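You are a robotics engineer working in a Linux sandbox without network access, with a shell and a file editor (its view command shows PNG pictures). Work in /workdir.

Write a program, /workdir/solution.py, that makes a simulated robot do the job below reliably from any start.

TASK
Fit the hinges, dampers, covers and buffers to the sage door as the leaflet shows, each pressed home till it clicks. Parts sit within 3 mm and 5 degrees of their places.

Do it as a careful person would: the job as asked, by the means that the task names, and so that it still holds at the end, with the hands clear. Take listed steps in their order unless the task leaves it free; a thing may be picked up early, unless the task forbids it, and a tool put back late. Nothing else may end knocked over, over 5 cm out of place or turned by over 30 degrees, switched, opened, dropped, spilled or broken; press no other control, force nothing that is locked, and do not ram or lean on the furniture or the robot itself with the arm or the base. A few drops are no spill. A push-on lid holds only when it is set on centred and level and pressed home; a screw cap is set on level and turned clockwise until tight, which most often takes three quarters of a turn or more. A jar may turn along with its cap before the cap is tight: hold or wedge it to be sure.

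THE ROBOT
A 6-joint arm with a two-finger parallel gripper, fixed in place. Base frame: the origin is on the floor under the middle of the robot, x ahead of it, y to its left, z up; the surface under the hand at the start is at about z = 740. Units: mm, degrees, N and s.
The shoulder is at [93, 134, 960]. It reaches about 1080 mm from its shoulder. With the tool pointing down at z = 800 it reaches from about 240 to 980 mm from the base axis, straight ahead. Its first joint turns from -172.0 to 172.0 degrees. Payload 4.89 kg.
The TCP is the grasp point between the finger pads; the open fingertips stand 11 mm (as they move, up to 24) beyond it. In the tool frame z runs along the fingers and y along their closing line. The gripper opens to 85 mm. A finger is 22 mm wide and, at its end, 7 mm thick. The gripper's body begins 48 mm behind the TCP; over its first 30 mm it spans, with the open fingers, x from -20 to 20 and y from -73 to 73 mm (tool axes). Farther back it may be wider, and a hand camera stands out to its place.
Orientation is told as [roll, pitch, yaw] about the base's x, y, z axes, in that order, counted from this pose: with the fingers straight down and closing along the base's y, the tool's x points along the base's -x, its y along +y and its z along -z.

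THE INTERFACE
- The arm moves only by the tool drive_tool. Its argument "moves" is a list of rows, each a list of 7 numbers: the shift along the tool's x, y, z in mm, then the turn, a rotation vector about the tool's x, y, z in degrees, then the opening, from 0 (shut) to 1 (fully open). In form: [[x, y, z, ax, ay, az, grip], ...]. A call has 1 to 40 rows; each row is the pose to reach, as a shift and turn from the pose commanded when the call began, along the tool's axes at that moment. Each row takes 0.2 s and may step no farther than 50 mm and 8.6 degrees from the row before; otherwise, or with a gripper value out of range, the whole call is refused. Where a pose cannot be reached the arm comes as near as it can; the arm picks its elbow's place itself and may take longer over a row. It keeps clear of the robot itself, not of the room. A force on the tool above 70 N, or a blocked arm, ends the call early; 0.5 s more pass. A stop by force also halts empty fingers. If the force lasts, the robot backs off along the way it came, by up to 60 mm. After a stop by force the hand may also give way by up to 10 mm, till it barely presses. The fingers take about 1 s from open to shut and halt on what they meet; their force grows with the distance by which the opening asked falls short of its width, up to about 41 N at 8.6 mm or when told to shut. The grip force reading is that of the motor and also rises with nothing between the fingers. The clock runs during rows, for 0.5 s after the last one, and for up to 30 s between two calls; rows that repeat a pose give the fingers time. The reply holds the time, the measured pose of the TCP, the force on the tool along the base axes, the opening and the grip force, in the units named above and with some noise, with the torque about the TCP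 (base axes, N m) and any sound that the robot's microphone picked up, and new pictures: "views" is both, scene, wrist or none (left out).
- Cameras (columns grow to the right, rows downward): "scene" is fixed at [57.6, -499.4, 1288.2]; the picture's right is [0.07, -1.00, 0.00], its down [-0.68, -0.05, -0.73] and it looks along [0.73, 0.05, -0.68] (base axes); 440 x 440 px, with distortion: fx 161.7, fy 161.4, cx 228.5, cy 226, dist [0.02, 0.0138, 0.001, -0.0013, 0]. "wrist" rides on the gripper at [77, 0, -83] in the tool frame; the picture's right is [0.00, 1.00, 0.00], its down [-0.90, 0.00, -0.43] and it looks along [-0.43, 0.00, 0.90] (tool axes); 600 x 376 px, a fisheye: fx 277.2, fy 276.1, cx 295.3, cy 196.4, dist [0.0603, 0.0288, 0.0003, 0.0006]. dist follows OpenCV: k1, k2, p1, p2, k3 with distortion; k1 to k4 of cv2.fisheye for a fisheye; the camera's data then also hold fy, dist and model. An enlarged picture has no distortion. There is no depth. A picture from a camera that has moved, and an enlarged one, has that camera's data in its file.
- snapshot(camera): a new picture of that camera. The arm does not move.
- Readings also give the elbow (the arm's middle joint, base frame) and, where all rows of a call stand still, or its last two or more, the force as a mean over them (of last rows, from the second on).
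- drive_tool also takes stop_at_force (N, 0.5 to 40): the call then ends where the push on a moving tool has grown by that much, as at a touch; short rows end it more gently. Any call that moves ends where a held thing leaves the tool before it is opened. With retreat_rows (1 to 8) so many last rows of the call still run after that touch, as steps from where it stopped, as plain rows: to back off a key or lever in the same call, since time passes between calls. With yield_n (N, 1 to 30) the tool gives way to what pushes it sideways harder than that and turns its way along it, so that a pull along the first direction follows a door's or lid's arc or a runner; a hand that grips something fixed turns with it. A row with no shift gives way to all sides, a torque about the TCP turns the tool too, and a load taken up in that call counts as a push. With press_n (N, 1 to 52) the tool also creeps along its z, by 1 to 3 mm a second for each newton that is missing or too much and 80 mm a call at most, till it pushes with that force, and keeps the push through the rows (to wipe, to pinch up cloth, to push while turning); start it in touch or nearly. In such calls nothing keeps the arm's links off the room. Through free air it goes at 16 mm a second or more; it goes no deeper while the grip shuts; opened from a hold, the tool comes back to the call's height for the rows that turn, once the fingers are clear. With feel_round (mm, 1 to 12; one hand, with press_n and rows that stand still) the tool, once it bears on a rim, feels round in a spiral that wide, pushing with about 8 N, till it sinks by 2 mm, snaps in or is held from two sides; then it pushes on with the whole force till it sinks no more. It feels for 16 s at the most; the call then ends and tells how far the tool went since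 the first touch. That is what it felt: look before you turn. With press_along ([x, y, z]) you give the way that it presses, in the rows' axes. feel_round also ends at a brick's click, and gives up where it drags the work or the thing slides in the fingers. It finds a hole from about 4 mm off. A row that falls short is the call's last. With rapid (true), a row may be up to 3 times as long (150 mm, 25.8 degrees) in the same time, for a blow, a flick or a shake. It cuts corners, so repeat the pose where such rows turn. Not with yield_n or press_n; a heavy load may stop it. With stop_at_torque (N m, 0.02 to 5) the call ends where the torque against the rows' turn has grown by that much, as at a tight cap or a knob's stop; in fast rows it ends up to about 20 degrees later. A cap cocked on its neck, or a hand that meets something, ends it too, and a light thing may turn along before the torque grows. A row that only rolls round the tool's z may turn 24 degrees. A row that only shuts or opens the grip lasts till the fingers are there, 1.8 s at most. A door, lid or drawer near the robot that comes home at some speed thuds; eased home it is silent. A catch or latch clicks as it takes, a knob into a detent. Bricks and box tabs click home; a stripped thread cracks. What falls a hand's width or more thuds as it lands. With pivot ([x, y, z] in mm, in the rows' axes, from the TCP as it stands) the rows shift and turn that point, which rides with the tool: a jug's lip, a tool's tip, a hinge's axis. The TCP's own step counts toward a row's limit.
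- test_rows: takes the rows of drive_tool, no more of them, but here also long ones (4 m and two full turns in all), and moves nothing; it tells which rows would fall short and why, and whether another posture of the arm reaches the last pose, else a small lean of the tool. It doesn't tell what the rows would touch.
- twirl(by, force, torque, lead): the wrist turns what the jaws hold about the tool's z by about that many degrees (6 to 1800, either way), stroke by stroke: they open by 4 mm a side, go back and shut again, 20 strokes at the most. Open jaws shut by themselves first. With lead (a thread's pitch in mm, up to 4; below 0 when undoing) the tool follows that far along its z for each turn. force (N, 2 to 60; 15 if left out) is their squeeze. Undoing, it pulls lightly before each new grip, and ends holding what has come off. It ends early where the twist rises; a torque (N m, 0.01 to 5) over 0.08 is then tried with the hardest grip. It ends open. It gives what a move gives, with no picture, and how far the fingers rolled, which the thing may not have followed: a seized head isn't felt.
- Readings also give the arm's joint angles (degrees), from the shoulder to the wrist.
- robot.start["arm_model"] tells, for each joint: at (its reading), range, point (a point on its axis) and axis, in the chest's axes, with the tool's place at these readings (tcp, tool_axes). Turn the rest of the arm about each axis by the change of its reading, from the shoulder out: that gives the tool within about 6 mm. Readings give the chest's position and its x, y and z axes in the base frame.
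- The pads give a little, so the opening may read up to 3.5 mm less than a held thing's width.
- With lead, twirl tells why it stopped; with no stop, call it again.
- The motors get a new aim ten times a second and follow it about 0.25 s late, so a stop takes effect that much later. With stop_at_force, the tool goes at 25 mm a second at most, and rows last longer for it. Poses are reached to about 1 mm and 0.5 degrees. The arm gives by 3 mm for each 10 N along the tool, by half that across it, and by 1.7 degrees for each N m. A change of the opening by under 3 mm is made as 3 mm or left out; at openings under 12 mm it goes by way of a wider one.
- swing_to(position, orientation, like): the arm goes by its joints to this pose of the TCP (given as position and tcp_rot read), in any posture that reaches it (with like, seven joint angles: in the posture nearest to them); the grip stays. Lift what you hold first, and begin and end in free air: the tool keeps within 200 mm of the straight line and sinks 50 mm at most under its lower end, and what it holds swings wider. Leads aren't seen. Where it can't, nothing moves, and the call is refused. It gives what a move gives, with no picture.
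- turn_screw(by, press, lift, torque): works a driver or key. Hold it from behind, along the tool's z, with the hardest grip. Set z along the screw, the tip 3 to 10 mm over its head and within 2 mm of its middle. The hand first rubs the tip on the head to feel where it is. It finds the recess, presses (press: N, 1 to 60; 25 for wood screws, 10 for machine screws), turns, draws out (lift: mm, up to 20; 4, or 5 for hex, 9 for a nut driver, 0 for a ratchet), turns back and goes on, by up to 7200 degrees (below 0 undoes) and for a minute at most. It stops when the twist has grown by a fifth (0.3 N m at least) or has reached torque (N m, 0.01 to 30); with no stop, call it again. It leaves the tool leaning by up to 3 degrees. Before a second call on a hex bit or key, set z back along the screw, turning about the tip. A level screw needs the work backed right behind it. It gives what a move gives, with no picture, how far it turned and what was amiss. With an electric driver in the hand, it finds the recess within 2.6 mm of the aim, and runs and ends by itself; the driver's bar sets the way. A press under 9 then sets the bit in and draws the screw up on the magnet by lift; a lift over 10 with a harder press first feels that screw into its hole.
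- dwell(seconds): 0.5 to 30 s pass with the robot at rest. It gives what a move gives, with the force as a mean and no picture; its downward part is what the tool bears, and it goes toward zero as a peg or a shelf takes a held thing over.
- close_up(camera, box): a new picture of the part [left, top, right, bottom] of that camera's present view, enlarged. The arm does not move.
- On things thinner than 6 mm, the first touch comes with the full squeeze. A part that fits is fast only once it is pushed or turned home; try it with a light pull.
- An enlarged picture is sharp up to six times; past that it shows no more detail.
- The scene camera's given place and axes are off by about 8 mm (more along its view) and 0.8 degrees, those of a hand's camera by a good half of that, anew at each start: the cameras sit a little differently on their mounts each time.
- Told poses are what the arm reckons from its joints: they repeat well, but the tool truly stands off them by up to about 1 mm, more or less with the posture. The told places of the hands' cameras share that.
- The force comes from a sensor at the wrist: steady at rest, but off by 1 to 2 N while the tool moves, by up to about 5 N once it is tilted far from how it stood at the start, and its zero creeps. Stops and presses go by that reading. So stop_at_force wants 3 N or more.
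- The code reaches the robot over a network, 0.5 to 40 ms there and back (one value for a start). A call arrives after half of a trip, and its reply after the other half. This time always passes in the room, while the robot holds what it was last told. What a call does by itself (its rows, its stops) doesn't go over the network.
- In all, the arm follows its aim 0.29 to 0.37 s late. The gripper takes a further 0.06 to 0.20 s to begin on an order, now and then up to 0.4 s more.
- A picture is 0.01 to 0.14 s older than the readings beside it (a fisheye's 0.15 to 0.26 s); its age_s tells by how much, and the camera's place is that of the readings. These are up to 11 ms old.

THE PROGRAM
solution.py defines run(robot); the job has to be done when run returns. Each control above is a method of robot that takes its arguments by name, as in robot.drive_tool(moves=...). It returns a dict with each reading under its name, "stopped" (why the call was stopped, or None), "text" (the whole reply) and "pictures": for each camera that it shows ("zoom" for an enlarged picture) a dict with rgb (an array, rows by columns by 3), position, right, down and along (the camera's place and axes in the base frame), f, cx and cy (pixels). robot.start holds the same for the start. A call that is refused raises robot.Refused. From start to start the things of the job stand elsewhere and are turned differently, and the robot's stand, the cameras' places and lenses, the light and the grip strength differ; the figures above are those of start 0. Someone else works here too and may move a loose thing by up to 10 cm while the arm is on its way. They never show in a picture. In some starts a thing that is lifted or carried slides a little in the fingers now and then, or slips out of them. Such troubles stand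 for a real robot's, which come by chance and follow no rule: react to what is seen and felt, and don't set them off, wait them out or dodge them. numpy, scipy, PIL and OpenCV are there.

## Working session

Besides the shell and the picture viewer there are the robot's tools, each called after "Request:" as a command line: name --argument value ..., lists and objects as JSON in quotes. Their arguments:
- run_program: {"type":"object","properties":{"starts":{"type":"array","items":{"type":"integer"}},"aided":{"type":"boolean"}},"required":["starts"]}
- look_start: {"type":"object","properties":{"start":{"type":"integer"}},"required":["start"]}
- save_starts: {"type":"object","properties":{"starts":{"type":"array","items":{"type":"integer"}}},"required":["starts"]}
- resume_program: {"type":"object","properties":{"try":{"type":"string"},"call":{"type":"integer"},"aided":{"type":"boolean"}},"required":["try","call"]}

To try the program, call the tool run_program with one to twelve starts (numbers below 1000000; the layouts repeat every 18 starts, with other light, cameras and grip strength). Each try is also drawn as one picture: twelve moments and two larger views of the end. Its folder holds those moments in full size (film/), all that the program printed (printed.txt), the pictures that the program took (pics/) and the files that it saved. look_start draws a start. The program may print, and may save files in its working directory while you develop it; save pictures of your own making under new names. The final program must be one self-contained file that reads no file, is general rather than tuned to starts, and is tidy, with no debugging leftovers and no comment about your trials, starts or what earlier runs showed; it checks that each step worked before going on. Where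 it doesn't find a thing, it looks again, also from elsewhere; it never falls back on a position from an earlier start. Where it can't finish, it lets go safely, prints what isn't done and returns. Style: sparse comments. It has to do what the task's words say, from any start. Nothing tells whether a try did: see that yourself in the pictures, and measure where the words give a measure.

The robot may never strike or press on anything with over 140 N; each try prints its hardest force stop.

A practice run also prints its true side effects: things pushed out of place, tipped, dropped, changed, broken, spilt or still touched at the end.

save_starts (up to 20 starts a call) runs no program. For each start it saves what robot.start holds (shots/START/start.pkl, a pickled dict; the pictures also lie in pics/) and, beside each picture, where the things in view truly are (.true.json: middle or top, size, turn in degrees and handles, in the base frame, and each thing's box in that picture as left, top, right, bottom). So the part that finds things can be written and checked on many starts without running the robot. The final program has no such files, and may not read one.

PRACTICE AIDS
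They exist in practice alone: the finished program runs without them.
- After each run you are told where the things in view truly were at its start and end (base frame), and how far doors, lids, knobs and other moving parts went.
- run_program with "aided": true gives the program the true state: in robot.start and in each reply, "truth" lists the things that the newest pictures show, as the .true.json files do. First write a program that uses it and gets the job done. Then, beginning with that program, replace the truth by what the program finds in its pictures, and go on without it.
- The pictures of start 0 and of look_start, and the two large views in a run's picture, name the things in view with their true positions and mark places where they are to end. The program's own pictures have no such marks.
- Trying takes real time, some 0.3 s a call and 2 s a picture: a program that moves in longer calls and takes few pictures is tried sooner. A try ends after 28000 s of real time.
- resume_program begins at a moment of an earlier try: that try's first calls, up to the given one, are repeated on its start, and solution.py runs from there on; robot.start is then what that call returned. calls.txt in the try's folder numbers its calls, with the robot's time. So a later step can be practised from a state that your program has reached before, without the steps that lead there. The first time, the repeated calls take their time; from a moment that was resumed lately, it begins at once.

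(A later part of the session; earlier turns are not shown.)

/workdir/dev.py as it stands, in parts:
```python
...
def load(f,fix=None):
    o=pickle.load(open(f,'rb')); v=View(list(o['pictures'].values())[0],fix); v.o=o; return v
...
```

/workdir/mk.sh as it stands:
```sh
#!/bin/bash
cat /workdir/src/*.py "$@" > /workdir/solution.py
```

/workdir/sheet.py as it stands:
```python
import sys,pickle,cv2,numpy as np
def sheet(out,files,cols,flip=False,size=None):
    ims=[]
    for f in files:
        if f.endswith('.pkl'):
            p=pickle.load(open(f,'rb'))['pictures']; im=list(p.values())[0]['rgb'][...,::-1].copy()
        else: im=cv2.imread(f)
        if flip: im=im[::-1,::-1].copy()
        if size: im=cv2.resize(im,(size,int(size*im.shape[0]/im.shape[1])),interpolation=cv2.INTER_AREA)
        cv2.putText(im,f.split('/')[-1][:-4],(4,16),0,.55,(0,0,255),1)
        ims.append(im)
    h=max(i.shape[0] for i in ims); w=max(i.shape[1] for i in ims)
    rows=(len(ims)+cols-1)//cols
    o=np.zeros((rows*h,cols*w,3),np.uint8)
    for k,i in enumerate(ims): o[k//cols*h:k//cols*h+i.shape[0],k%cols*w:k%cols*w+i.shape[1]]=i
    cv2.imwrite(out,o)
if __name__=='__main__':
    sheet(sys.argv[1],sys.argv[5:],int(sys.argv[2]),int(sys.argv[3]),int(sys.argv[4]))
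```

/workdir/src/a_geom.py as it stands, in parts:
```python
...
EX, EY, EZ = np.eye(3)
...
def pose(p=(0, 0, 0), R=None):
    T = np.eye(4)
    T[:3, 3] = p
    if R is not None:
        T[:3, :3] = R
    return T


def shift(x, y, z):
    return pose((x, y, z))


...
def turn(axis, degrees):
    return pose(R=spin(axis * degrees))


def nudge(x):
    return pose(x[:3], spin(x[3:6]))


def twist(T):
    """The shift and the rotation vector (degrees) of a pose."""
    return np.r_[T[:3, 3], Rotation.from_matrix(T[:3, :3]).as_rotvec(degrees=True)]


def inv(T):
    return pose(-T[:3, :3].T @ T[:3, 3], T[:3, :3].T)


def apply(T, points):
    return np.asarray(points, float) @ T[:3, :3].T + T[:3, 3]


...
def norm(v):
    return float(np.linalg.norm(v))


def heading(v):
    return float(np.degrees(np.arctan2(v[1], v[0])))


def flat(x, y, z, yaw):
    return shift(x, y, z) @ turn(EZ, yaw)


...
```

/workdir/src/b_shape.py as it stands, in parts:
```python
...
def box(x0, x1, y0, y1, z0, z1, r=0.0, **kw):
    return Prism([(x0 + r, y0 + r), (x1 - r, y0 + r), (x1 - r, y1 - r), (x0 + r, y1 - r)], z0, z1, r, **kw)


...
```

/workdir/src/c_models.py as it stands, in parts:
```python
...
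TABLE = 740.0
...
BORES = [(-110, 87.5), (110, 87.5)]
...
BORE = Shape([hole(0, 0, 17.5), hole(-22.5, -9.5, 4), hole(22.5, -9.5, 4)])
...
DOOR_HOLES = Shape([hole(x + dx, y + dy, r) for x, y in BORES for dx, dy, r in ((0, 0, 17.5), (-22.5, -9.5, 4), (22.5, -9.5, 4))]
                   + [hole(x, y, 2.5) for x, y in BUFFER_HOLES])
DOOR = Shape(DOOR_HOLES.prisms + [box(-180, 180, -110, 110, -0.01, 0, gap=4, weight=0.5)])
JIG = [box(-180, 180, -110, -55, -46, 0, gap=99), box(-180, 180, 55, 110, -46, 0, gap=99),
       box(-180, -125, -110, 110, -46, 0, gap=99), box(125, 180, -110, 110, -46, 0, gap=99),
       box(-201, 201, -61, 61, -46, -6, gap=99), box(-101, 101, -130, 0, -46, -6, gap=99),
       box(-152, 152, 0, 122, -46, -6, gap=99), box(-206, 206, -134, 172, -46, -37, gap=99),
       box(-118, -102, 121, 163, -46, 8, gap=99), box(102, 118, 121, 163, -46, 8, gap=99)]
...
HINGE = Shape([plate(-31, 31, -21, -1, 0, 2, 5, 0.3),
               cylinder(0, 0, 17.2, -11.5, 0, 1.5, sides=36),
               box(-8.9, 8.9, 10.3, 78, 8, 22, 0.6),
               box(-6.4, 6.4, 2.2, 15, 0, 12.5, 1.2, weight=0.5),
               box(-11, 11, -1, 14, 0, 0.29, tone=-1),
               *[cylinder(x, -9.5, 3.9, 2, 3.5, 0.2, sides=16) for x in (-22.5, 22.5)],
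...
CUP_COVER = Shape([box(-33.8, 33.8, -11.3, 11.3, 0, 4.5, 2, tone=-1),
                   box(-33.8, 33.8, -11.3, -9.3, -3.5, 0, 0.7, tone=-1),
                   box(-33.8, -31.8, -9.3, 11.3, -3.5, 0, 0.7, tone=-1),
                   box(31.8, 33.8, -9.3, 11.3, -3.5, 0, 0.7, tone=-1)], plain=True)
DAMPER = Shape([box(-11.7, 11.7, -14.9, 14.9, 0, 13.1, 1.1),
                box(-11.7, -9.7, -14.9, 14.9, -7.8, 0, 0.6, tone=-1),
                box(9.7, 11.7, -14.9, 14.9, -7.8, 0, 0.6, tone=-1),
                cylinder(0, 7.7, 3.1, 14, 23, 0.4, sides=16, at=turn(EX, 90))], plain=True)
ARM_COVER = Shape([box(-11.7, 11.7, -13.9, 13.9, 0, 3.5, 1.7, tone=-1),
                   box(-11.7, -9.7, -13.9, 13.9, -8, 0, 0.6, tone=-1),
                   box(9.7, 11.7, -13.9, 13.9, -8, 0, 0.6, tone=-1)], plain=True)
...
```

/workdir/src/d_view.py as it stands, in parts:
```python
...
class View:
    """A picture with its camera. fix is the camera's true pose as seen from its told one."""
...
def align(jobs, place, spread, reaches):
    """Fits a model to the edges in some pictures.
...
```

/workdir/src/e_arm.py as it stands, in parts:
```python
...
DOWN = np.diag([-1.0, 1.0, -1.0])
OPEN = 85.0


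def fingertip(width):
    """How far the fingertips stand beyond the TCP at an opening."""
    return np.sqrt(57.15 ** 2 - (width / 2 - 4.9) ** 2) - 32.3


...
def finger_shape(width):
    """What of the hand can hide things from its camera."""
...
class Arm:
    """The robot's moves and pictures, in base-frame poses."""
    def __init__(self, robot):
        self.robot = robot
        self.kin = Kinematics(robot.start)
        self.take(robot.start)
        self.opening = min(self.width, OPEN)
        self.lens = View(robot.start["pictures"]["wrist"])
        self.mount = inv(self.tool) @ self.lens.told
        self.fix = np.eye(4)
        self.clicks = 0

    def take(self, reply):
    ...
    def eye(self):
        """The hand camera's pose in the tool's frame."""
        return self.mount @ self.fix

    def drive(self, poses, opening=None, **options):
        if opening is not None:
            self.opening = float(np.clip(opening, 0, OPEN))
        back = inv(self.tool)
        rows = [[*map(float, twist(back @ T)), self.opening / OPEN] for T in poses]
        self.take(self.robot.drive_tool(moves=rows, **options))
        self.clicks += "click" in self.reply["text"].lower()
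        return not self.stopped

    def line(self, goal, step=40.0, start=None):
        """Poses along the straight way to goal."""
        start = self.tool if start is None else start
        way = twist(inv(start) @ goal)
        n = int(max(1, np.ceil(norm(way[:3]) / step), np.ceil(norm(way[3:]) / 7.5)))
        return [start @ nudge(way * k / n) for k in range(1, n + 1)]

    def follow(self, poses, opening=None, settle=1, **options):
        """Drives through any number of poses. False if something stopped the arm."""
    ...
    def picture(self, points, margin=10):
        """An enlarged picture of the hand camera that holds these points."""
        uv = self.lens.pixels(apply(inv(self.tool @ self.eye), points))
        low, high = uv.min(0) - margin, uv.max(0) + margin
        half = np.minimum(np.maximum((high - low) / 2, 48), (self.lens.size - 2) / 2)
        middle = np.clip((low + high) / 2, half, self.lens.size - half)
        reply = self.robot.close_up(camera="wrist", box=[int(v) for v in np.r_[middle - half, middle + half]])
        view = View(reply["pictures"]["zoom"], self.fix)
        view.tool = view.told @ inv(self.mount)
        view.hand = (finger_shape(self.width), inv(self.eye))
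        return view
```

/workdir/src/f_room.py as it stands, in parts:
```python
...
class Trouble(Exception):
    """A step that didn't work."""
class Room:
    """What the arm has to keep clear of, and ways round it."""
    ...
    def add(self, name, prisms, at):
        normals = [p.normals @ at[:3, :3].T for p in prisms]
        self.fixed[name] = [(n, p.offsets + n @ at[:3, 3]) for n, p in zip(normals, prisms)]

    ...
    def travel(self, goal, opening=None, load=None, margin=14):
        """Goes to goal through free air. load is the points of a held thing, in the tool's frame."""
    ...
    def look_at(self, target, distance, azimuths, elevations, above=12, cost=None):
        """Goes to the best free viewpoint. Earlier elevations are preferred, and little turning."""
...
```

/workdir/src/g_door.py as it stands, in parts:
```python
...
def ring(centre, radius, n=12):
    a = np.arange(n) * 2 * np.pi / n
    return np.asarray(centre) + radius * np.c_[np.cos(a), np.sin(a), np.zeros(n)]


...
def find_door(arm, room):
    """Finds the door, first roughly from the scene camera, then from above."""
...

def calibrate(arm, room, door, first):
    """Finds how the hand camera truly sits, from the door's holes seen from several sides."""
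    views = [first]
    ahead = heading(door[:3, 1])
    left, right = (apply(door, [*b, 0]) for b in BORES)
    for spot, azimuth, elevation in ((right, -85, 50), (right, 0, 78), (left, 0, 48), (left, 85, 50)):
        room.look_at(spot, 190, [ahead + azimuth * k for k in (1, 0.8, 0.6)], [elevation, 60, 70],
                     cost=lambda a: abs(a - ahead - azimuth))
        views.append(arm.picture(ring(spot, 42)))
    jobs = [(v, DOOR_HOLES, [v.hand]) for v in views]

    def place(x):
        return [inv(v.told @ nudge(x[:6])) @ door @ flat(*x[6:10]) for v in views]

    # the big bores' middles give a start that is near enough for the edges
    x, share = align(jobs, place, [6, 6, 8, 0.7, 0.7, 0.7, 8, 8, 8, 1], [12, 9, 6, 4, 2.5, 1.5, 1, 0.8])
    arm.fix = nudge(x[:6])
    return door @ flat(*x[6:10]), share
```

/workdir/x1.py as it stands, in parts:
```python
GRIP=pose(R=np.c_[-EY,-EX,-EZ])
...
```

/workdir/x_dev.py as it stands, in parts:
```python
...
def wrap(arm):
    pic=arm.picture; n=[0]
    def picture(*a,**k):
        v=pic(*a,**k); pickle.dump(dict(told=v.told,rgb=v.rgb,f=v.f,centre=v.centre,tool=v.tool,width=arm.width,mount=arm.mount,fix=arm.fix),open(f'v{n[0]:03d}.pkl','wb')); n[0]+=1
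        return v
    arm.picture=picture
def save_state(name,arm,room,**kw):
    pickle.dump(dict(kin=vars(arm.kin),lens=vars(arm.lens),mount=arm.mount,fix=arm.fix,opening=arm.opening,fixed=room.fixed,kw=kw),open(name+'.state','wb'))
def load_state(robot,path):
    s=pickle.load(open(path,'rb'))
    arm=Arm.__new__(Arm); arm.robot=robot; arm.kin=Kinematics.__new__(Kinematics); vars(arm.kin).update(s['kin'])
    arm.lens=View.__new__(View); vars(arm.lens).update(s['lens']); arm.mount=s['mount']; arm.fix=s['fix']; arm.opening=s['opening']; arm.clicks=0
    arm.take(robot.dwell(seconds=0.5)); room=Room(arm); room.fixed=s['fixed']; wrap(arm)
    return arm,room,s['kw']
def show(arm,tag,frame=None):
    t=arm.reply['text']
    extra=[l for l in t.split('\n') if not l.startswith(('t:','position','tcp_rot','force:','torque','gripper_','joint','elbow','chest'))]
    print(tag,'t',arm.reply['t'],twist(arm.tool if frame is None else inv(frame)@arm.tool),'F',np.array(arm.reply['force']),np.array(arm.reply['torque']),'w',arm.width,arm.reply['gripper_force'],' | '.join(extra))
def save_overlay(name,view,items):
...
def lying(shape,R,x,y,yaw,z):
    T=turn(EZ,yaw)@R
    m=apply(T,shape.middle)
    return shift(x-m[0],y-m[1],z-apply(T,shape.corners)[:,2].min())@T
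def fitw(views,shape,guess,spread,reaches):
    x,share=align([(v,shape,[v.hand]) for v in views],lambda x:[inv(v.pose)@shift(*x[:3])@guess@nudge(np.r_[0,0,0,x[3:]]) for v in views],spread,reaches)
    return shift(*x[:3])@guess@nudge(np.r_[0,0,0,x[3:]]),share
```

View /workdir/view/s2.png

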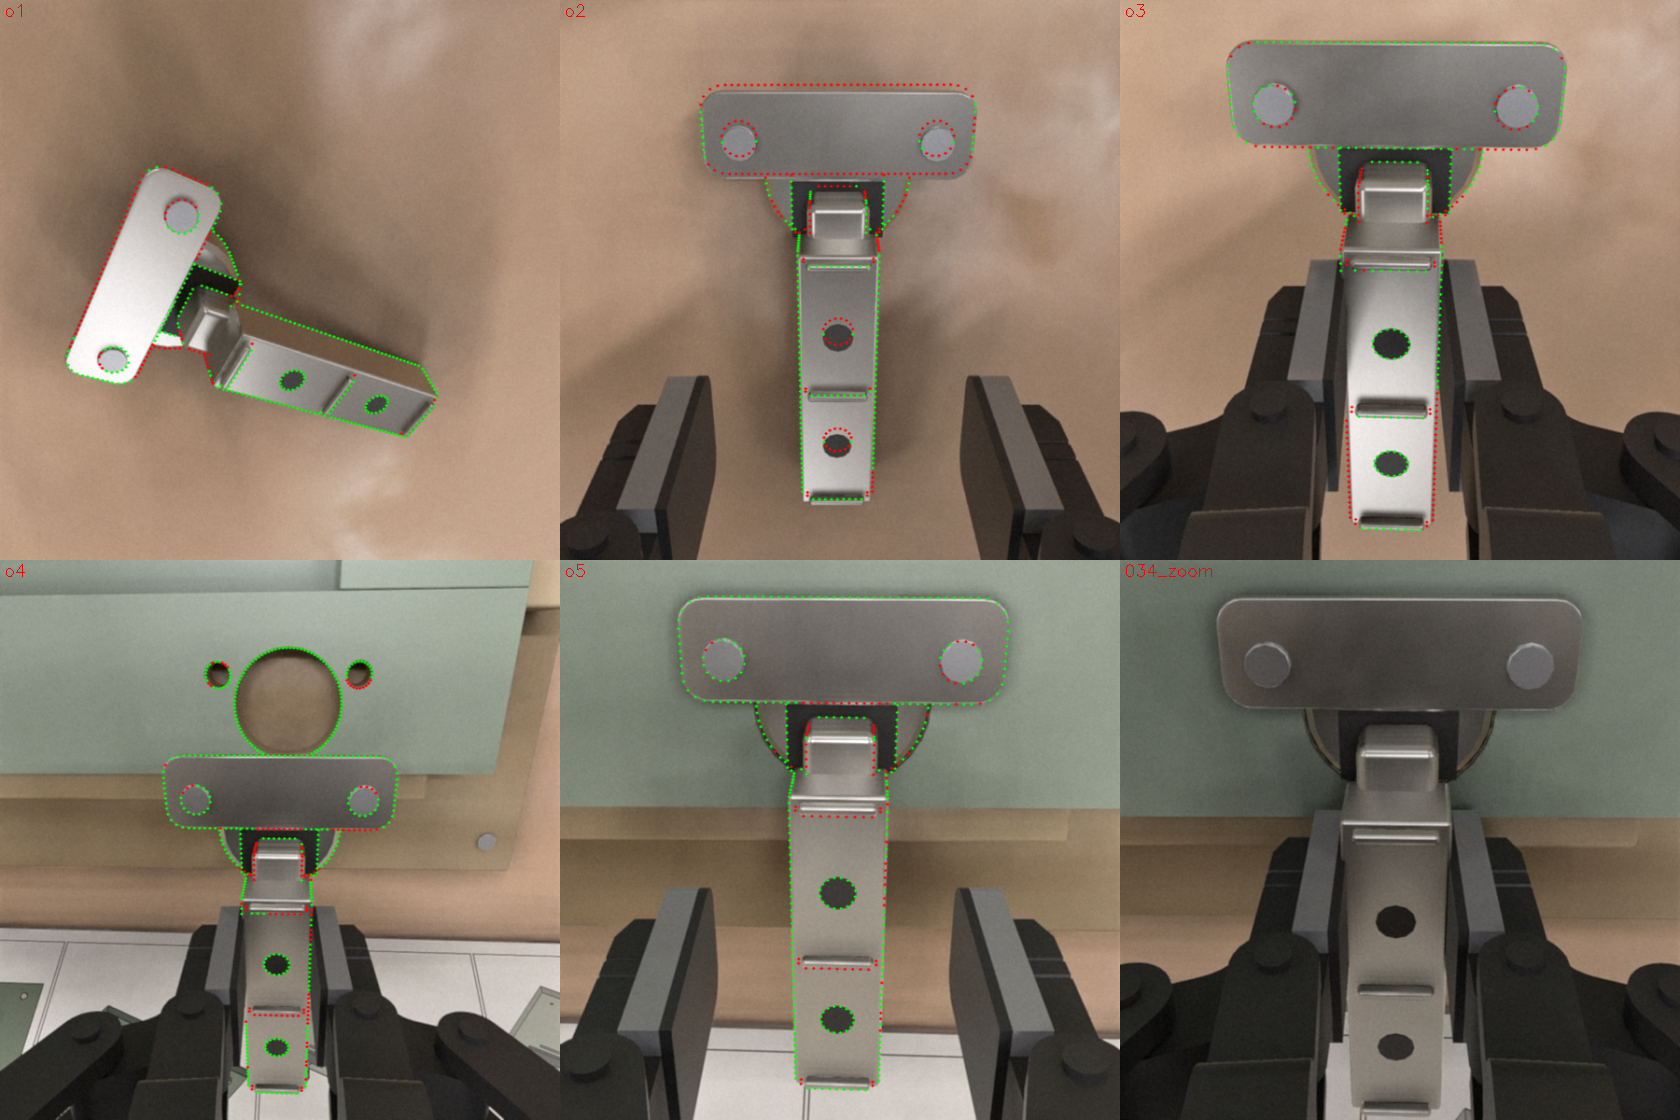

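```bash
cd /workdir && cat >> dev.py <<'E'
def loadv(f,fix=None):
    d=pickle.load(open(f,'rb')); t=d['told']
    v=View(dict(position=t[:3,3],right=t[:3,0],down=t[:3,1],along=t[:3,2],rgb=d['rgb'],f=d['f'][0],fy=d['f'][1],cx=d['centre'][0],cy=d['centre'][1]),d['fix'] if fix is None else fix)
    v.tool=d['tool']; v.mount=d['mount']; v.width=d['width']; v.fix=d['fix'] if fix is None else fix
    v.hand=(finger_shape(d['width']),inv(d['mount']@v.fix)); return v
E
cat > t6.py <<'E'
from dev import *
f4=np.load('fix4.npy'); print(f4 if f4.ndim==1 else twist(f4))
for r,D in (('runs/009_start4',flat(685,150,786,-90)),('runs/008_start1',flat(484.5,484.5,786,-45)),('runs/008_start0',flat(555,-555,786,-135)),('runs/008_start11',flat(484.5,555,786,-45))):
    print(r)
    fs=sorted(glob.glob(r+'/v*.pkl'))
    vs=[loadv(f) for f in fs]
    k=[i for i,v in enumerate(vs) if not np.allclose(v.fix,np.eye(4))][0]
    fix=vs[k].fix; print('fix',twist(fix))
    vs=[loadv(f,fix) for f in fs[k-5:k]]
    for v in vs:
        x,s=align([(v,DOOR,[v.hand])],lambda x:[inv(v.told@fix@nudge(x))@D],[5,5,5,1,1,1],[5,3,2,1,.7,.7])
        x2,s2=align([(v,DOOR_HOLES,[v.hand])],lambda x:[inv(v.told@fix@shift(*x))@D],[5,5,5],[5,3,2,1,.7,.7])
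        print(twist(fix@nudge(x)),round(s,2),twist(fix@shift(*x2))[:3],round(s2,2),'cam',twist(inv(D)@v.pose)[:3],v.f)
E
export OMP_NUM_THREADS=1; python3 t6.py
```

```text
[-1.44  3.01 -8.13 -0.24 -0.   -0.06]
runs/009_start4
fix [-0.81  4.55 -9.94 -0.28 -0.31 -0.04]
[-3.97  4.   -7.1  -0.04  0.06  0.15] 0.81 [-0.68  3.75 -9.38] 0.72 cam [ 19.7  -55.17 404.29] [326.2 326.2]
[-0.79  2.63 -7.24 -0.09 -0.2   0.  ] 1.0 [-0.4   1.98 -7.21] 1.0 cam [-19.22  73.99 148.52] [1097.2 1097.2]
[-0.83  3.81 -7.94 -0.07 -0.24 -0.06] 0.99 [-0.62  3.13 -8.01] 0.99 cam [107.96 -12.99 166.53] [1083.1 1083.1]
[-0.12  2.73 -8.05 -0.23 -0.23 -0.05] 1.0 [ 0.14  2.58 -8.08] 1.0 cam [-112.09  -46.62  143.74] [1089.2 1089.2]
[-1.03  2.87 -7.73 -0.13 -0.23 -0.1 ] 1.0 [-0.87  2.39 -7.68] 1.0 cam [ 13.31  74.37 147.29] [1087.4 1087.4]
runs/008_start1
fix [-1.71 -1.66 -6.78  0.13 -0.32 -0.04]
[-4.13 -2.16 -4.62  0.4  -0.01  0.15] 0.95 [-1.27 -3.14 -6.93] 0.85 cam [ -4.18 -74.72 399.7 ] [325.1 325.1]
[-2.5  -3.57 -5.04  0.18 -0.28  0.  ] 1.0 [-2.32 -3.73 -5.1 ] 1.0 cam [-22.09  80.78 146.07] [1089.2 1089.2]
[-2.17 -3.07 -4.96  0.37 -0.27  0.01] 0.99 [-1.98 -3.87 -5.  ] 0.99 cam [106.95  -6.13 165.65] [1085.7 1085.7]
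[-1.96 -3.73 -5.34  0.17 -0.29  0.04] 1.0 [-1.82 -3.86 -5.35] 1.0 cam [-112.08  -40.54  141.23] [1084.8 1084.8]
[-1.7  -3.76 -4.76  0.21 -0.24 -0.03] 1.0 [-1.45 -3.99 -4.84] 1.0 cam [ 15.26  85.02 146.08] [1090.9 1090.9]
runs/008_start0
fix [-0.96  1.33  4.   -0.38  0.02 -0.55]
[-1.29  3.16  3.34  0.25 -0.01 -0.58] 0.98 [-1.55 -0.48  0.88] 0.79 cam [ -7.14 -70.34 390.4 ] [325.1 325.1]
[-2.3   1.68  3.74 -0.4   0.01 -0.84] 1.0 [-2.53  1.74  3.7 ] 1.0 cam [ -9.55  74.15 147.58] [1089.2 1089.2]
[-0.97  1.53  3.77  0.04  0.09 -0.73] 1.0 [-0.88  0.13  3.67] 1.0 cam [107.87  -7.3  165.64] [1083.9 1083.9]
[-1.45  1.04  3.66 -0.1   0.02 -0.76] 1.0 [-1.61  0.1   3.65] 1.0 cam [-112.98  -36.73  143.41] [1083.9 1083.9]
[-0.21  2.1   4.57 -0.1   0.4  -0.58] 1.0 [0.97 1.1  4.69] 0.99 cam [  6.61  76.29 147.49] [1090.1 1090.1]
runs/008_start11
fix [ 1.29  0.55 -0.89 -0.52 -0.21 -0.21]
[ 0.27  1.43  0.95 -0.07 -0.13 -0.08] 0.9 [ 0.9  -0.78 -1.66] 0.85 cam [ 101.33 -124.61  394.72] [326.2 326.2]
[ 1.15  0.22 -0.   -0.32 -0.34 -0.22] 1.0 [ 0.72 -0.51  0.17] 1.0 cam [-12.49  75.92 147.99] [1088.3 1088.3]
[ 1.28  0.27 -0.31 -0.22 -0.21 -0.14] 1.0 [ 1.34 -0.73 -0.36] 0.99 cam [107.82  -9.45 166.23] [1084.8 1084.8]
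[ 1.44 -0.29 -0.68 -0.33 -0.21 -0.11] 1.0 [ 1.52 -0.94 -0.69] 1.0 cam [-112.95  -40.48  142.77] [1083.1 1083.1]
[ 1.81  0.13  0.01 -0.35 -0.22 -0.14] 0.99 [ 1.82 -0.48  0.11] 1.0 cam [  9.99  72.93 148.38] [1088.3 1088.3]
```

```bash
cd /workdir && python3 - <<'E'
import re
s=open('src/g_door.py').read()
i=s.index('def calibrate')
s=s[:i]+'''def feel_door(arm, room, door):
    """The door's pose, with its height taken by a touch of the shut fingers."""
    spot = door @ shift(0, 80, fingertip(0)) @ GRIP
    room.travel(spot @ shift(0, 0, -25), 0)
    if arm.follow(arm.line(spot @ shift(0, 0, 15), 3), stop_at_force=4):
        raise Trouble("the door was not felt")
    rise = arm.tool[2, 3] - spot[2, 3]
    arm.follow(arm.line(arm.tool @ shift(0, 0, -25)), settle=0)
    return shift(0, 0, rise) @ door


def calibrate(arm, room, door, first):
    """Finds how the hand camera truly sits, from the door's holes seen from several sides."""
    views = [first]
    ahead = heading(door[:3, 1])
    left, right = (apply(door, [*b, 0]) for b in BORES)
    for spot, azimuth, elevation in ((right, -85, 50), (right, 0, 78), (left, 0, 48), (left, 85, 50)):
        room.look_at(spot, 190, [ahead + azimuth * k for k in (1, 0.8, 0.6)], [elevation, 60, 70],
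                     cost=lambda a: abs(a - ahead - azimuth))
        views.append(arm.picture(ring(spot, 42)))
    jobs = [(v, DOOR, [v.hand]) for v in views]

    def place(x):
        return [inv(v.tool @ nudge(play) @ arm.mount @ nudge(x[:6])) @ door @ flat(*x[6:10])
                for v, play in zip(views, x[10:].reshape(-1, 6))]

    spread = [6, 6, 8, 0.7, 0.7, 0.7, 8, 8, 0.05, 1] + [0.15, 0.15, 0.15, 0.03, 0.03, 0.03] * len(views)
    x, share = align(jobs, place, spread, [12, 9, 6, 4, 2.5, 1.5, 1, 0.8])
    arm.fix = nudge(x[:6])
    return door @ flat(*x[6:10]), share


'''
open('src/g_door.py','w').write(s)
s=open('src/e_arm.py').read()
s=s.replace('OPEN = 85.0\n','GRIP = pose(R=np.c_[-EY, -EX, -EZ])\nOPEN = 85.0\n').replace('''self.clicks += "click" in self.reply["text"].lower()''','''self.clicks += any(word in self.reply["text"].partition("heard:")[2] for word in ("snap", "click"))''')
open('src/e_arm.py','w').write(s)
E
cat > x2.py <<'E'
KIND=dict(hinge=(HINGE,17.8,45,28,9,(0,0,0)),cup=(CUP_COVER,67.6,82,0,-2.3,(0,-12.4,3.5)),damper=(DAMPER,23.4,45,0,-4,(0,28.8,22)),armc=(ARM_COVER,23.4,45,0,-6,(0,60.9,22)))
def setup(robot):
    arm=Arm(robot); room=Room(arm); wrap(arm)
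    room.table=TABLE+200
    door,first=find_door(arm,room)
    room.table=TABLE
    room.add('jig',JIG,door); room.add('leaflet',[box(-400,400,190,600,-46,230,gap=999)],door)
    door=feel_door(arm,room,shift(0,0,786-door[2,3])@door); print('felt',door[2,3])
    door,share=calibrate(arm,room,door,first)
    print(twist(door),twist(arm.fix),share)
    return arm,room,door
def pick(arm,room,name,H):
    shape,w,op,gy,tz,off=KIND[name]
    c=apply(H,shape.middle)
    room.look_at(c,200,[heading(c)+d for d in (0,40,-40)],[60])
    v1=arm.picture(ring(c,65))
    sp=[5,5,3,4,4,5] if name=='hinge' else [5,5,.05,.05,.05,5]
    H,share=fitw([v1],shape,H,sp,[6,4,2.5,1.5,1]); print(name,twist(H),share)
    grip=shift(0,gy,tz+fingertip(w))@GRIP
    room.travel(H@grip@shift(0,0,-40),op)
    v2=arm.picture(apply(H,shape.corners),20)
    H,share=fitw([v2],shape,H,np.array(sp)*[1,1,.2,.2,.2,1],[3,2,1.5,1,0.7]); print(twist(H),share)
    save_overlay(name+'1',v2,[(shape,inv(v2.pose)@H,[v2.hand])])
    arm.follow(arm.line(H@grip),stop_at_force=8); show(arm,'down',H@grip)
    arm.follow([H@grip],0); show(arm,'shut',H@grip)
    G=inv(arm.tool)@H
    arm.follow(arm.line(shift(0,0,50)@arm.tool))
    return G
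def inhand(arm,name,G,v):
    shape=KIND[name][0]
    x,share=align([(v,shape,[v.hand])],lambda x:[inv(arm.eye)@G@nudge(x)],[2,2,.1,.5,1,3],[3,2,1.5,1,.7]); print('in hand',x,share)
    return G@nudge(x)
def hover(arm,room,name,G,seat):
    shape,w,op,gy,tz,off=KIND[name]
    room.travel(seat@shift(0,30,35)@inv(G),load=apply(G,shape.corners))
    v=arm.picture(apply(arm.tool@G,shape.corners),20)
    G=inhand(arm,name,G,v)
    save_overlay(name+'2',v,[(shape,inv(arm.eye)@G,[v.hand])])
    return G
def run(robot):
    arm,room,door=setup(robot)
    G=pick(arm,room,'hinge',lying(HINGE,turn(EX,-17.4),516,499,54,TABLE))
    seat=door@shift(*BORES[0],0)
    G=hover(arm,room,'hinge',G,seat)
    v=arm.picture(ring(seat[:3,3],36))
    scr=[v.hand,(HINGE,inv(arm.eye)@G)]
    x,share=align([(v,BORE,scr)],lambda x:[inv(v.pose)@seat@flat(*x)],[2,2,.1,1],[3,2,1,.7]); print('bore',x,share); seat=seat@flat(*x)
    goal=seat@inv(G)
    arm.follow(arm.line(goal@shift(0,0,-16)))
    arm.follow(arm.line(goal@shift(0,0,2),3),stop_at_force=8); show(arm,'touch',goal)
    arm.follow([arm.tool],30); arm.follow(arm.line(arm.tool@shift(0,0,-25)))
    v=arm.picture(apply(seat,HINGE.corners))
    H2,share=fitw([v],HINGE,seat,[2,2,4,4,4,4],[3,2,1.5,1,.7]); print('loose',twist(inv(seat)@H2),share)
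    goal=seat@shift(0,-12,2+fingertip(0))@GRIP
    arm.follow(arm.line(goal@shift(0,0,-30)),0)
    arm.follow(arm.line(goal@shift(0,0,2),3),stop_at_force=5); show(arm,'touch',goal)
    for n in (15,20,24,28,32,40):
        arm.drive([arm.tool]*6,press_n=n); show(arm,f'press {n}',goal)
    arm.follow(arm.line(arm.tool@shift(0,0,-40)))
    arm.follow(arm.line(seat@shift(0,40,70)@GRIP),OPEN)
    v=arm.picture(apply(seat,HINGE.corners))
    H2,share=fitw([v],HINGE,seat,[2,2,4,4,4,4],[3,2,1.5,1,.7]); print('seated',twist(inv(seat)@H2),share)
    H2,share=fitw([v],HINGE,seat,[2,2,.05,.05,.05,4],[3,2,1.5,1,.7]); print('seated',twist(inv(seat)@H2),share)
    hinge=H2
    for name,(x,y,yaw) in (('cup',(681,-190,-73)),('damper',(427,4,111-0)),('armc',(506,76,3-180))):
        shape,w,op,gy,tz,off=KIND[name]
        G=pick(arm,room,name,lying(shape,np.eye(4),x,y,yaw,door[2,3]-46))
        seat=hinge@shift(*off)
        G=hover(arm,room,name,G,seat); goal=seat@inv(G)
        arm.follow(arm.line(goal@shift(0,0,-14))); show(arm,'over',goal)
        save_state(name,arm,room,door=door,hinge=hinge,G=G,goal=goal)
        arm.follow(arm.line(goal@shift(0,0,2),2),stop_at_force=4); show(arm,'touch',goal)
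        for n in (7,10,14,18,22):
            c=arm.clicks
            arm.drive([arm.tool]*6,press_n=n); show(arm,f'press {n}',goal)
            if arm.clicks>c: break
        arm.follow([arm.tool],op); arm.follow(arm.line(arm.tool@shift(0,0,-40)))
        v=arm.picture(apply(seat,shape.corners),20)
        H2,share=fitw([v],shape,seat,[2,2,.05,.05,.05,4],[3,2,1.5,1,.7]); print('seated',twist(inv(seat)@H2),share)
        save_overlay(name+'3',v,[(shape,inv(v.pose)@H2,[v.hand])])
    save_state('end',arm,room,door=door,hinge=hinge)
E
./mk.sh x_dev.py x2.py
```

```text
(no output)
```

Request:
run_program --starts '[4]' --aided true

```text
start 4: the program ran to its end; ended at 147 s after 97 calls; force stops 0; side effects: none; picture: runs/010_start4/film.png
truly, at the start (base frame, mm): press-in hinge middle [822.0, 578.0, 756.0], turned -177.0 degrees; press-in hinge middle [516.0, 499.0, 753.0], turned 54.0 degrees; cup cover middle [681.0, -190.0, 744.0], turned -73.0 degrees; cup cover middle [612.0, -325.0, 744.0], turned 1.0 degrees; hinge damper middle [427.0, 4.0, 750.0], turned 111.0 degrees; hinge damper middle [841.0, -161.0, 750.0], turned 41.0 degrees; arm cover middle [506.0, 76.0, 745.0], turned 3.0 degrees; arm cover middle [754.0, -339.0, 745.0], turned 144.0 degrees; door buffer middle [761.0, 402.0, 746.0], turned 68.0 degrees; door buffer middle [493.0, 356.0, 746.0], turned -169.0 degrees; bored sage door middle [685.0, 150.0, 776.0], turned -90.0 degrees
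truly, at the end (base frame, mm): press-in hinge middle [822.0, 578.0, 756.0], turned -177.0 degrees; press-in hinge middle [526.0, 569.0, 753.0], turned 47.0 degrees; cup cover middle [761.0, 261.0, 790.0], turned -91.0 degrees; hinge damper middle [799.0, 261.0, 796.0], turned -90.0 degrees; hinge damper middle [841.0, -161.0, 750.0], turned 41.0 degrees; arm cover middle [836.0, 260.0, 791.0], turned 90.0 degrees; door buffer middle [761.0, 402.0, 746.0], turned 68.0 degrees; hinge leaflet middle [985.0, 248.0, 873.0], turned -91.0 degrees; bored sage door middle [685.0, 150.0, 776.0], turned -90.0 degrees; hinge rest middle [706.0, 540.0, 756.0], turned -109.0 degrees
.03 0.01] w 45.2 0.2 
shut t 94.7 [ 0.72  0.41  0.31 -0.3   0.   -0.1 ] F [ 0.2 -0.6  0.5] [0.08 0.03 0.01] w 23.7 33.5 
in hand [-0.02 -0.61 -0.   -0.01  0.17 -0.63] 0.9421394071200999
over t 103.0 [ -0.15  -0.17 -14.     0.03   0.11  -0.08] F [ 0.3 -0.4 -0.8] [0.06 0.03 0.01] w 23.7 34.0 
touch t 105.6 [-0.05 -0.1   1.9   0.03  0.11 -0.08] F [0.6 0.  0.2] [0.01 0.08 0.01] w 23.7 33.6 
press 7 t 107.5 [-0.05 -0.23 14.2  -0.07  0.21 -0.08] F [-1.  -0.9  7.5] [0.14 0.14 0.04] w 23.7 33.9 mean force: [-0.31, -0.63, 2.79]
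press 10 t 109.3 [-0.35 -0.23 14.2  -0.17  0.21 -0.08] F [-1.2 -0.9  9.9] [0.14 0.14 0.03] w 23.7 33.9 mean force: [-1.62, -0.96, 9.79]
press 14 t 111.1 [-0.55 -0.13 14.2  -0.17  0.21 -0.08] F [-2.3 -1.2 13.8] [0.15 0.2  0.02] w 23.7 34.1 mean force: [-2.47, -1.12, 13.12]
press 18 t 113.0 [-0.75  0.07 14.2  -0.17  0.21 -0.08] F [-3.2 -1.3 17.3] [0.13 0.24 0.03] w 23.7 34.3 mean force: [-3.5, -1.33, 17.18]
press 22 t 114.8 [-0.95  0.27 14.2  -0.07  0.11 -0.08] F [-2.6 -2.3 21.2] [0.07 0.23 0.04] w 23.7 33.3 mean force: [-2.7, -2.36, 21.17]
seated [ 0.88 -0.69 -0.    0.    0.   -1.28] 0.22654472276264306
armc [ 504.97   75.51  747.26   -0.      0.   -176.77] 0.9305555555555556
[ 505.78   75.97  747.26   -0.      0.   -177.31] 0.9665913887566803
down t 124.9 [-0.66 -0.21  0.11 -0.3   0.1  -0.01] F [-0.2 -0.5  0.3] [ 0.08 -0.03  0.02] w 44.8 0.1 
shut t 126.5 [ 0.21  0.33 -0.09 -0.   -0.4  -0.01] F [-0.1 -0.5 -0.4] [ 0.06 -0.02  0.02] w 23.7 33.8 
in hand [ 0.18 -0.74 -0.   -0.   -0.01 -0.54] 0.9473684210526315
over t 132.4 [  0.09  -0.66 -13.5    0.11  -0.2    0.15] F [ 0.6 -0.7  0. ] [0.11 0.08 0.01] w 23.7 33.8 
touch t 134.8 [-0.5  -0.17  2.    0.11 -0.2  -0.35] F [-0.5 -0.5  0.6] [ 0.08 -0.08  0.01] w 23.7 34.2 
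press 7 t 136.7 [-1.02 -0.17 14.21  0.11 -0.2  -0.35] F [-1.7 -0.8  8.5] [0.07 0.11 0.02] w 23.7 33.8 mean force: [-0.49, -0.59, 2.77]
press 10 t 138.5 [-1.21  0.03 14.31  0.11 -0.3  -0.35] F [ 0.1 -1.6 10.2] [0.07 0.12 0.02] w 23.7 33.8 mean force: [-0.4, -1.2, 9.61]
press 14 t 140.4 [-1.11  0.33 14.21  0.11 -0.3  -0.35] F [-2.4 -0.9 13.6] [0.07 0.13 0.02] w 23.7 33.9 mean force: [-2.36, -0.97, 13.23]
press 18 t 142.2 [-1.11  0.33 14.21  0.01 -0.4  -0.35] F [ 0.  -0.2 17.1] [0.07 0.17 0.02] w 23.7 34.2 mean force: [-0.3, -0.1, 17.04]
press 22 t 144.0 [-1.31  0.44 14.31  0.01 -0.5  -0.35] F [-1.5 -0.3 22.5] [0.06 0.17 0.02] w 23.7 33.7 mean force: [-1.56, -0.64, 21.35]
seated [ 0.69 -0.63 -0.   -0.    0.    0.16] 0.3713092274786461
```

```bash
cd /workdir && head -40 runs/010_start4/printed.txt | cut -c1-220; r=runs/010_start4; python3 sheet.py view/s3.png 4 0 420 $r/pics/0{17,18,19,20}_zoom.png $r/hinge1.png $r/cup{1,2}.png $r/damper{1,2}.png $r/armc{1,2}.png 2>&1 | tail -1; ls $r/pics | grep png | tr '\n' ' '
```

```text
felt 785.2604487197168
[684.59 150.16 785.26  -0.    -0.   -90.13] [-0.58  1.75 -6.94 -0.28 -0.32  0.1 ] 0.968859649122807
hinge [539.33 482.3  752.92 -15.67  -7.92  53.96] 0.8093075770796005
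[539.32 482.3  752.92 -15.67  -7.92  53.97] 1.0664899588784225e-05
down t 23.9 [0.4  0.48 0.25 0.09 0.19 0.09] F [ 0.9 -1.3  0.7] [0.17 0.16 0.03] w 45.2 0.1 
shut t 24.9 [-0.72  0.36 -0.19  0.09 -0.41  0.09] F [ 0.  -1.3  1.2] [0.2  0.06 0.04] w 0.0 19.1 
in hand [-0.7   2.43  0.   -0.01 -0.04  0.02] 0.18650728381161844
bore [-0.16 -0.6  -0.01 -0.02] 0.8819444444444444
touch t 34.5 [-0.28 -0.58  1.26  0.25  0.12 -0.06] F [ 0.5 -1.1  1.3] [0.16 0.08 0.02] w 0.0 27.5 
loose [-0.11 -0.72  1.63 -0.74 -0.16 -0.06] 0.1142544900660323
touch t 41.4 [-0.27 -0.06  2.1   0.1   0.2   0.05] F [ 0.8 -0.5  1. ] [0.07 0.12 0.01] w 0.0 28.0 
press 15 t 43.3 [-0.37 -0.06  2.2   0.1   0.2   0.05] F [-3.3 -1.8 14.4] [0.11 0.29 0.02] w 0.0 23.8 mean force: [-2.7, -1.61, 13.09]
press 20 t 45.1 [-0.37 -0.06  2.2   0.1   0.3  -0.05] F [-4.4 -2.1 18.7] [0.11 0.33 0.02] w 0.0 23.8 mean force: [-4.44, -2.0, 19.02]
press 24 t 46.9 [-0.47 -0.06  2.2   0.    0.3  -0.05] F [-5.9 -2.2 24.5] [0.07 0.44 0.02] w 0.0 23.1 mean force: [-5.68, -2.25, 23.54]
press 28 t 48.8 [-0.47 -0.06  2.3   0.    0.3  -0.05] F [-6.8 -2.5 28.2] [0.06 0.53 0.02] w 0.0 24.1 mean force: [-6.72, -2.47, 27.5]
press 32 t 50.6 [-0.47 -0.06  2.3   0.    0.3  -0.05] F [-7.7 -2.6 30.4] [0.05 0.48 0.03] w 0.0 23.8 mean force: [-7.69, -2.75, 31.32]
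press 40 t 52.5 [-0.47 -0.06  2.3   0.    0.4  -0.05] F [-9.8 -3.4 40.2] [0.07 0.68 0.03] w 0.0 24.5 mean force: [-9.62, -3.19, 38.89]
seated [-0.14 -0.1   1.    0.82 -3.57  1.19] 0.14915963469336102
seated [-0.08 -0.07  0.   -0.   -0.   -0.57] 0.0882971389100727
cup [ 680.39 -189.6   742.76    0.      0.    -73.13] 0.9736842105263158
[ 679.68 -190.22  742.76    0.      0.    -73.18] 1.0
down t 63.1 [ 0.11 -0.78  0.27 -0.1   0.3   0.02] F [ 0.3 -0.5  0.1] [0.06 0.05 0.02] w 82.0 0.1 
shut t 64.8 [ 0.12  0.58 -0.53  0.2   0.    0.02] F [ 0.  -0.3  0.1] [ 0.06 -0.01  0.01] w 68.0 33.8 
in hand [-0.32  0.71  0.   -0.01 -0.06 -0.05] 0.98989898989899
over t 70.6 [  0.13  -0.16 -14.1    0.06  -0.09   0.03] F [ 0.4 -0.5 -0.1] [0.07 0.05 0.01] w 68.0 33.9 
touch t 73.3 [-0.16  0.18  0.3   0.06 -0.09  0.03] F [-0.4 -0.9  1.8] [ 0.12 -0.06  0.02] w 68.0 33.4 stopped in row 10: the force on the tool changed by as much as was asked; the commanded pose now lies on the row's lin
press 7 t 75.1 [-0.36  0.18  0.5  -0.24 -0.09 -0.07] F [-1.7 -1.5  7.7] [0.24 0.05 0.07] w 68.0 34.1 mean force: [-1.48, -1.51, 6.24]
press 10 t 77.0 [-0.46  0.28  0.49 -0.24  0.01 -0.07] F [-2.5 -1.8  9.6] [0.27 0.02 0.08] w 68.0 34.1 mean force: [-2.34, -1.84, 9.6]
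press 14 t 78.8 [-0.56  0.28  0.49 -0.24  0.01 -0.07] F [-3.4 -1.9 13.7] [0.26 0.08 0.06] w 68.0 33.6 mean force: [-3.21, -2.02, 13.15]
press 18 t 80.6 [-0.66  0.38  0.59 -0.24  0.01 -0.07] F [-4.  -2.  17.9] [0.22 0.16 0.06] w 68.0 34.0 mean force: [-4.2, -2.23, 17.38]
press 22 t 82.5 [-0.86  0.39  0.69 -0.24 -0.19  0.03] F [-4.   0.  21.2] [0.2  0.16 0.03] w 68.0 33.7 mean force: [-4.18, -0.49, 21.33]
seated [-0.47  0.47 -0.   -0.    0.   -0.2 ] 0.992314848937981
damper [422.2    2.76 747.06  -0.     0.   110.6 ] 0.9338508238146703
[423.48   3.03 747.06  -0.     0.   110.5 ] 0.9939666334788003
down t 93.0 [-0.78 -0.15  0.21  0.3   0.2   0.3 ] F [ 0.2 -0.6  0.3] [0.07 0.03 0.01] w 45.2 0.2 
shut t 94.7 [ 0.72  0.41  0.31 -0.3   0.   -0.1 ] F [ 0.2 -0.6  0.5] [0.08 0.03 0.01] w 23.7 33.5 
in hand [-0.02 -0.61 -0.   -0.01  0.17 -0.63] 0.9421394071200999
over t 103.0 [ -0.15  -0.17 -14.     0.03   0.11  -0.08] F [ 0.3 -0.4 -0.8] [0.06 0.03 0.01] w 23.7 34.0 
touch t 105.6 [-0.05 -0.1   1.9   0.03  0.11 -0.08] F [0.6 0.  0.2] [0.01 0.08 0.01] w 23.7 33.6 
press 7 t 107.5 [-0.05 -0.23 14.2  -0.07  0.21 -0.08] F [-1.  -0.9  7.5] [0.14 0.14 0.04] w 23.7 33.9 mean force: [-0.31, -0.63, 2.79]
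AttributeError: 'NoneType' object has no attribute 'shape'
000_scene.png 000_wrist.png 002_zoom.png 008_zoom.png 011_zoom.png 013_zoom.png 015_zoom.png 018_zoom.png 020_zoom.png 027_zoom.png 028_zoom.png 034_zoom.png 048_zoom.png 050_zoom.png 053_zoom.png 059_zoom.png 072_zoom.png 074_zoom.png 077_zoom.png 085_zoom.png 097_zoom.png 099_zoom.png 102_zoom.png 108_zoom.png 120_zoom.png 
```

```bash
cd /workdir && tail -3 runs/010_start4/calls.txt && sed -n '/^def run/q;p' x2.py > x_k.py && cat > x3.py <<'E'
def run(robot):
    arm,room,kw=load_state(robot,'/workdir/runs/010_start4/end.state')
    T0=arm.tool.copy()
    def raw(rows,**k):
        o=robot.drive_tool(moves=[[*map(float,r),0.5] for r in rows],**k); arm.take(o); print(rows[-1],len(rows),twist(inv(T0)@arm.tool))
    Z=[0,0,0,0,0,0]
    for i in range(3): raw([Z])
    arm.take(robot.dwell(seconds=1)); print('dwell',twist(inv(T0)@arm.tool))
    for i in range(5): raw([[0,0.2,0,0,0,0]])
    for i in range(5): raw([[0,-0.2,0,0,0,0]])
    for i in range(3):
        raw([[0,20,0,0,0,0]]); raw([[0,-20,0,0,0,0]])
    for i in range(2):
        raw([[0,0,-20,0,0,0]]); raw([Z]);raw([[0,0,20,0,0,0]]); raw([Z])
    raw([[0,0,-20,0,0,0]]*4); raw([[0,0,20,0,0,0]]*4)
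    raw([[0,0,-20,0,0,0]]*8); raw([[0,0,20,0,0,0]]*8)
E
./mk.sh x_dev.py x_k.py x3.py
```

```text
95 146.3 s drive_tool
96 147.3 s drive_tool
97 147.4 s close_up
```

Request:
resume_program --try "010_start4" --call 97 --aided true

```text
start 4: the program ran to its end; ended at 181 s after 33 calls; force stops 0; side effects: none; picture: runs/011_start4/film.png
truly, at the start (base frame, mm): press-in hinge middle [822.0, 578.0, 756.0], turned -177.0 degrees; press-in hinge middle [516.0, 499.0, 753.0], turned 54.0 degrees; cup cover middle [681.0, -190.0, 744.0], turned -73.0 degrees; cup cover middle [612.0, -325.0, 744.0], turned 1.0 degrees; hinge damper middle [427.0, 4.0, 750.0], turned 111.0 degrees; hinge damper middle [841.0, -161.0, 750.0], turned 41.0 degrees; arm cover middle [506.0, 76.0, 745.0], turned 3.0 degrees; arm cover middle [754.0, -339.0, 745.0], turned 144.0 degrees; door buffer middle [761.0, 402.0, 746.0], turned 68.0 degrees; door buffer middle [493.0, 356.0, 746.0], turned -169.0 degrees; bored sage door middle [685.0, 150.0, 776.0], turned -90.0 degrees
truly, at the end (base frame, mm): press-in hinge middle [822.0, 578.0, 756.0], turned -177.0 degrees; press-in hinge middle [526.0, 569.0, 753.0], turned 47.0 degrees; cup cover middle [761.0, 261.0, 790.0], turned -91.0 degrees; hinge damper middle [799.0, 261.0, 796.0], turned -90.0 degrees; hinge damper middle [841.0, -161.0, 750.0], turned 41.0 degrees; arm cover middle [836.0, 260.0, 791.0], turned 90.0 degrees; door buffer middle [761.0, 402.0, 746.0], turned 68.0 degrees; hinge leaflet middle [985.0, 248.0, 873.0], turned -91.0 degrees; bored sage door middle [685.0, 150.0, 776.0], turned -90.0 degrees; hinge rest middle [706.0, 540.0, 756.0], turned -109.0 degrees
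[0, 0, 0, 0, 0, 0] 1 [-0.  -0.  -0.1  0.   0.   0. ]
[0, 0, 0, 0, 0, 0] 1 [-0.  -0.  -0.1  0.   0.   0. ]
[0, 0, 0, 0, 0, 0] 1 [0. 0. 0. 0. 0. 0.]
dwell [-0.  -0.  -0.1  0.   0.   0. ]
[0, 0.2, 0, 0, 0, 0] 1 [-0.  -0.  -0.1  0.   0.   0. ]
[0, 0.2, 0, 0, 0, 0] 1 [-0.5  1.2 -0.1  0.   0.   0. ]
[0, 0.2, 0, 0, 0, 0] 1 [-0.4  1.2  0.   0.   0.   0. ]
[0, 0.2, 0, 0, 0, 0] 1 [-0.4  1.2  0.   0.   0.   0. ]
[0, 0.2, 0, 0, 0, 0] 1 [-0.4  1.2  0.   0.   0.   0. ]
[0, -0.2, 0, 0, 0, 0] 1 [-0.4  1.2  0.   0.   0.   0. ]
[0, -0.2, 0, 0, 0, 0] 1 [-0.4  1.2  0.   0.   0.   0. ]
[0, -0.2, 0, 0, 0, 0] 1 [-0.4  1.2  0.   0.   0.   0. ]
[0, -0.2, 0, 0, 0, 0] 1 [-0.4  1.2  0.   0.   0.   0. ]
[0, -0.2, 0, 0, 0, 0] 1 [ 0.2  0.  -0.1  0.   0.   0. ]
[0, 20, 0, 0, 0, 0] 1 [ 0.12 20.7  -0.74  0.1  -0.    0.  ]
[0, -20, 0, 0, 0, 0] 1 [-0.41  0.4  -0.6   0.    0.    0.  ]
[0, 20, 0, 0, 0, 0] 1 [-0.28 20.2  -0.83  0.1  -0.    0.  ]
[0, -20, 0, 0, 0, 0] 1 [ 0.5  0.3 -0.2  0.   0.   0. ]
[0, 20, 0, 0, 0, 0] 1 [-0.08 20.6  -0.54  0.1  -0.    0.  ]
[0, -20, 0, 0, 0, 0] 1 [-0.4  0.2 -0.6  0.   0.   0. ]
[0, 0, -20, 0, 0, 0] 1 [ -0.24   0.76 -20.3    0.    -0.1    0.  ]
[0, 0, 0, 0, 0, 0] 1 [ -0.24   0.76 -20.     0.     0.     0.  ]
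[0, 0, 20, 0, 0, 0] 1 [0.1 0.5 0.3 0.  0.  0. ]
[0, 0, 0, 0, 0, 0] 1 [ 0.1  0.5 -0.1  0.   0.   0. ]
[0, 0, -20, 0, 0, 0] 1 [  0.26   0.47 -20.     0.     0.     0.  ]
[0, 0, 0, 0, 0, 0] 1 [  0.16   0.47 -19.9    0.     0.     0.  ]
[0, 0, 20, 0, 0, 0] 1 [-0.01  0.6  -0.7   0.    0.    0.  ]
[0, 0, 0, 0, 0, 0] 1 [-0.   0.6 -0.3  0.   0.   0. ]
[0, 0, -20, 0, 0, 0] 4 [ -0.05   0.66 -20.5    0.     0.     0.  ]
[0, 0, 20, 0, 0, 0] 4 [ 0.1  0.7 -0.3  0.   0.   0. ]
[0, 0, -20, 0, 0, 0] 8 [ -0.35   0.86 -20.5    0.     0.     0.  ]
[0, 0, 20, 0, 0, 0] 8 [-0.3  0.6 -0.4  0.   0.   0. ]
```

```bash
cd /workdir && python3 - <<'E'
s=open('src/e_arm.py').read()
s=s.replace('''        back = inv(self.tool)
        rows = [[*map(float, twist(back @ T)), self.opening / OPEN] for T in poses]
        self.take(self.robot.drive_tool(moves=rows, **options))
''','''        back = inv(self.aim)
        rows = [[*map(float, twist(back @ T)), self.opening / OPEN] for T in poses]
        self.take(self.robot.drive_tool(moves=rows, **options))
        # rows count from the commanded pose, round which the measured one scatters a little
        miss = twist(inv(poses[-1]) @ self.tool)
        free = not self.stopped and "press_n" not in options and norm(miss) < 1.5
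        self.aim = poses[-1] @ nudge(0.25 * miss) if free else self.tool
''').replace('''        self.opening = min(self.width, OPEN)
''','''        self.aim, self.opening = self.tool, min(self.width, OPEN)
''').replace('''start = self.tool if start is None else start''','''start = self.aim if start is None else start''').replace('''        view = View(reply["pictures"]["zoom"], self.fix)
''','''        self.last = reply
        view = View(reply["pictures"]["zoom"], self.fix)
''')
open('src/e_arm.py','w').write(s)
s=open('x_dev.py').read()
s=s.replace("room=Room(arm); room.fixed","arm.aim=arm.tool; room=Room(arm); room.fixed")
s+='''
NAMES=dict(hinge='press-in hinge',cup='cup cover',damper='hinge damper',armc='arm cover',buffer='door buffer')
def truth(arm,name,near):
    t=arm.last['truth']; t=t['things'] if isinstance(t,dict) else t
    t=[o for o in t if o['name']==NAMES[name]]
    return min(t,key=lambda o:norm(np.array(o['centre'])-near)) if t else None
'''
open('x_dev.py','w').write(s)
s=open('x2.py').read()
s=s.replace('''    save_overlay(name+'1',v2''','''    if share<.4:
        arm.robot.snapshot(camera='scene'); arm.last=arm.robot.snapshot(camera='wrist'); t=truth(arm,name,c); print('moved',t)
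        return pick(arm,room,name,lying(shape,turn(EX,-17.4 if name=='hinge' else 0),*t['centre'][:2],t['yaw'],739.5))
    save_overlay(name+'1',v2''').replace("arm.follow([arm.tool],","arm.follow([arm.aim],").replace('[arm.tool]*6','[arm.aim]*6').replace('arm.tool@shift','arm.aim@shift')
open('x2.py','w').write(s)
E
./mk.sh x_dev.py x2.py; sed -n '/^def run/q;p' x2.py > x_k.py; grep stopped runs/010_start4/printed.txt
```

```text
touch t 73.3 [-0.16  0.18  0.3   0.06 -0.09  0.03] F [-0.4 -0.9  1.8] [ 0.12 -0.06  0.02] w 68.0 33.4 stopped in row 10: the force on the tool changed by as much as was asked; the commanded pose now lies on the row's line, as far along as the tool got
```

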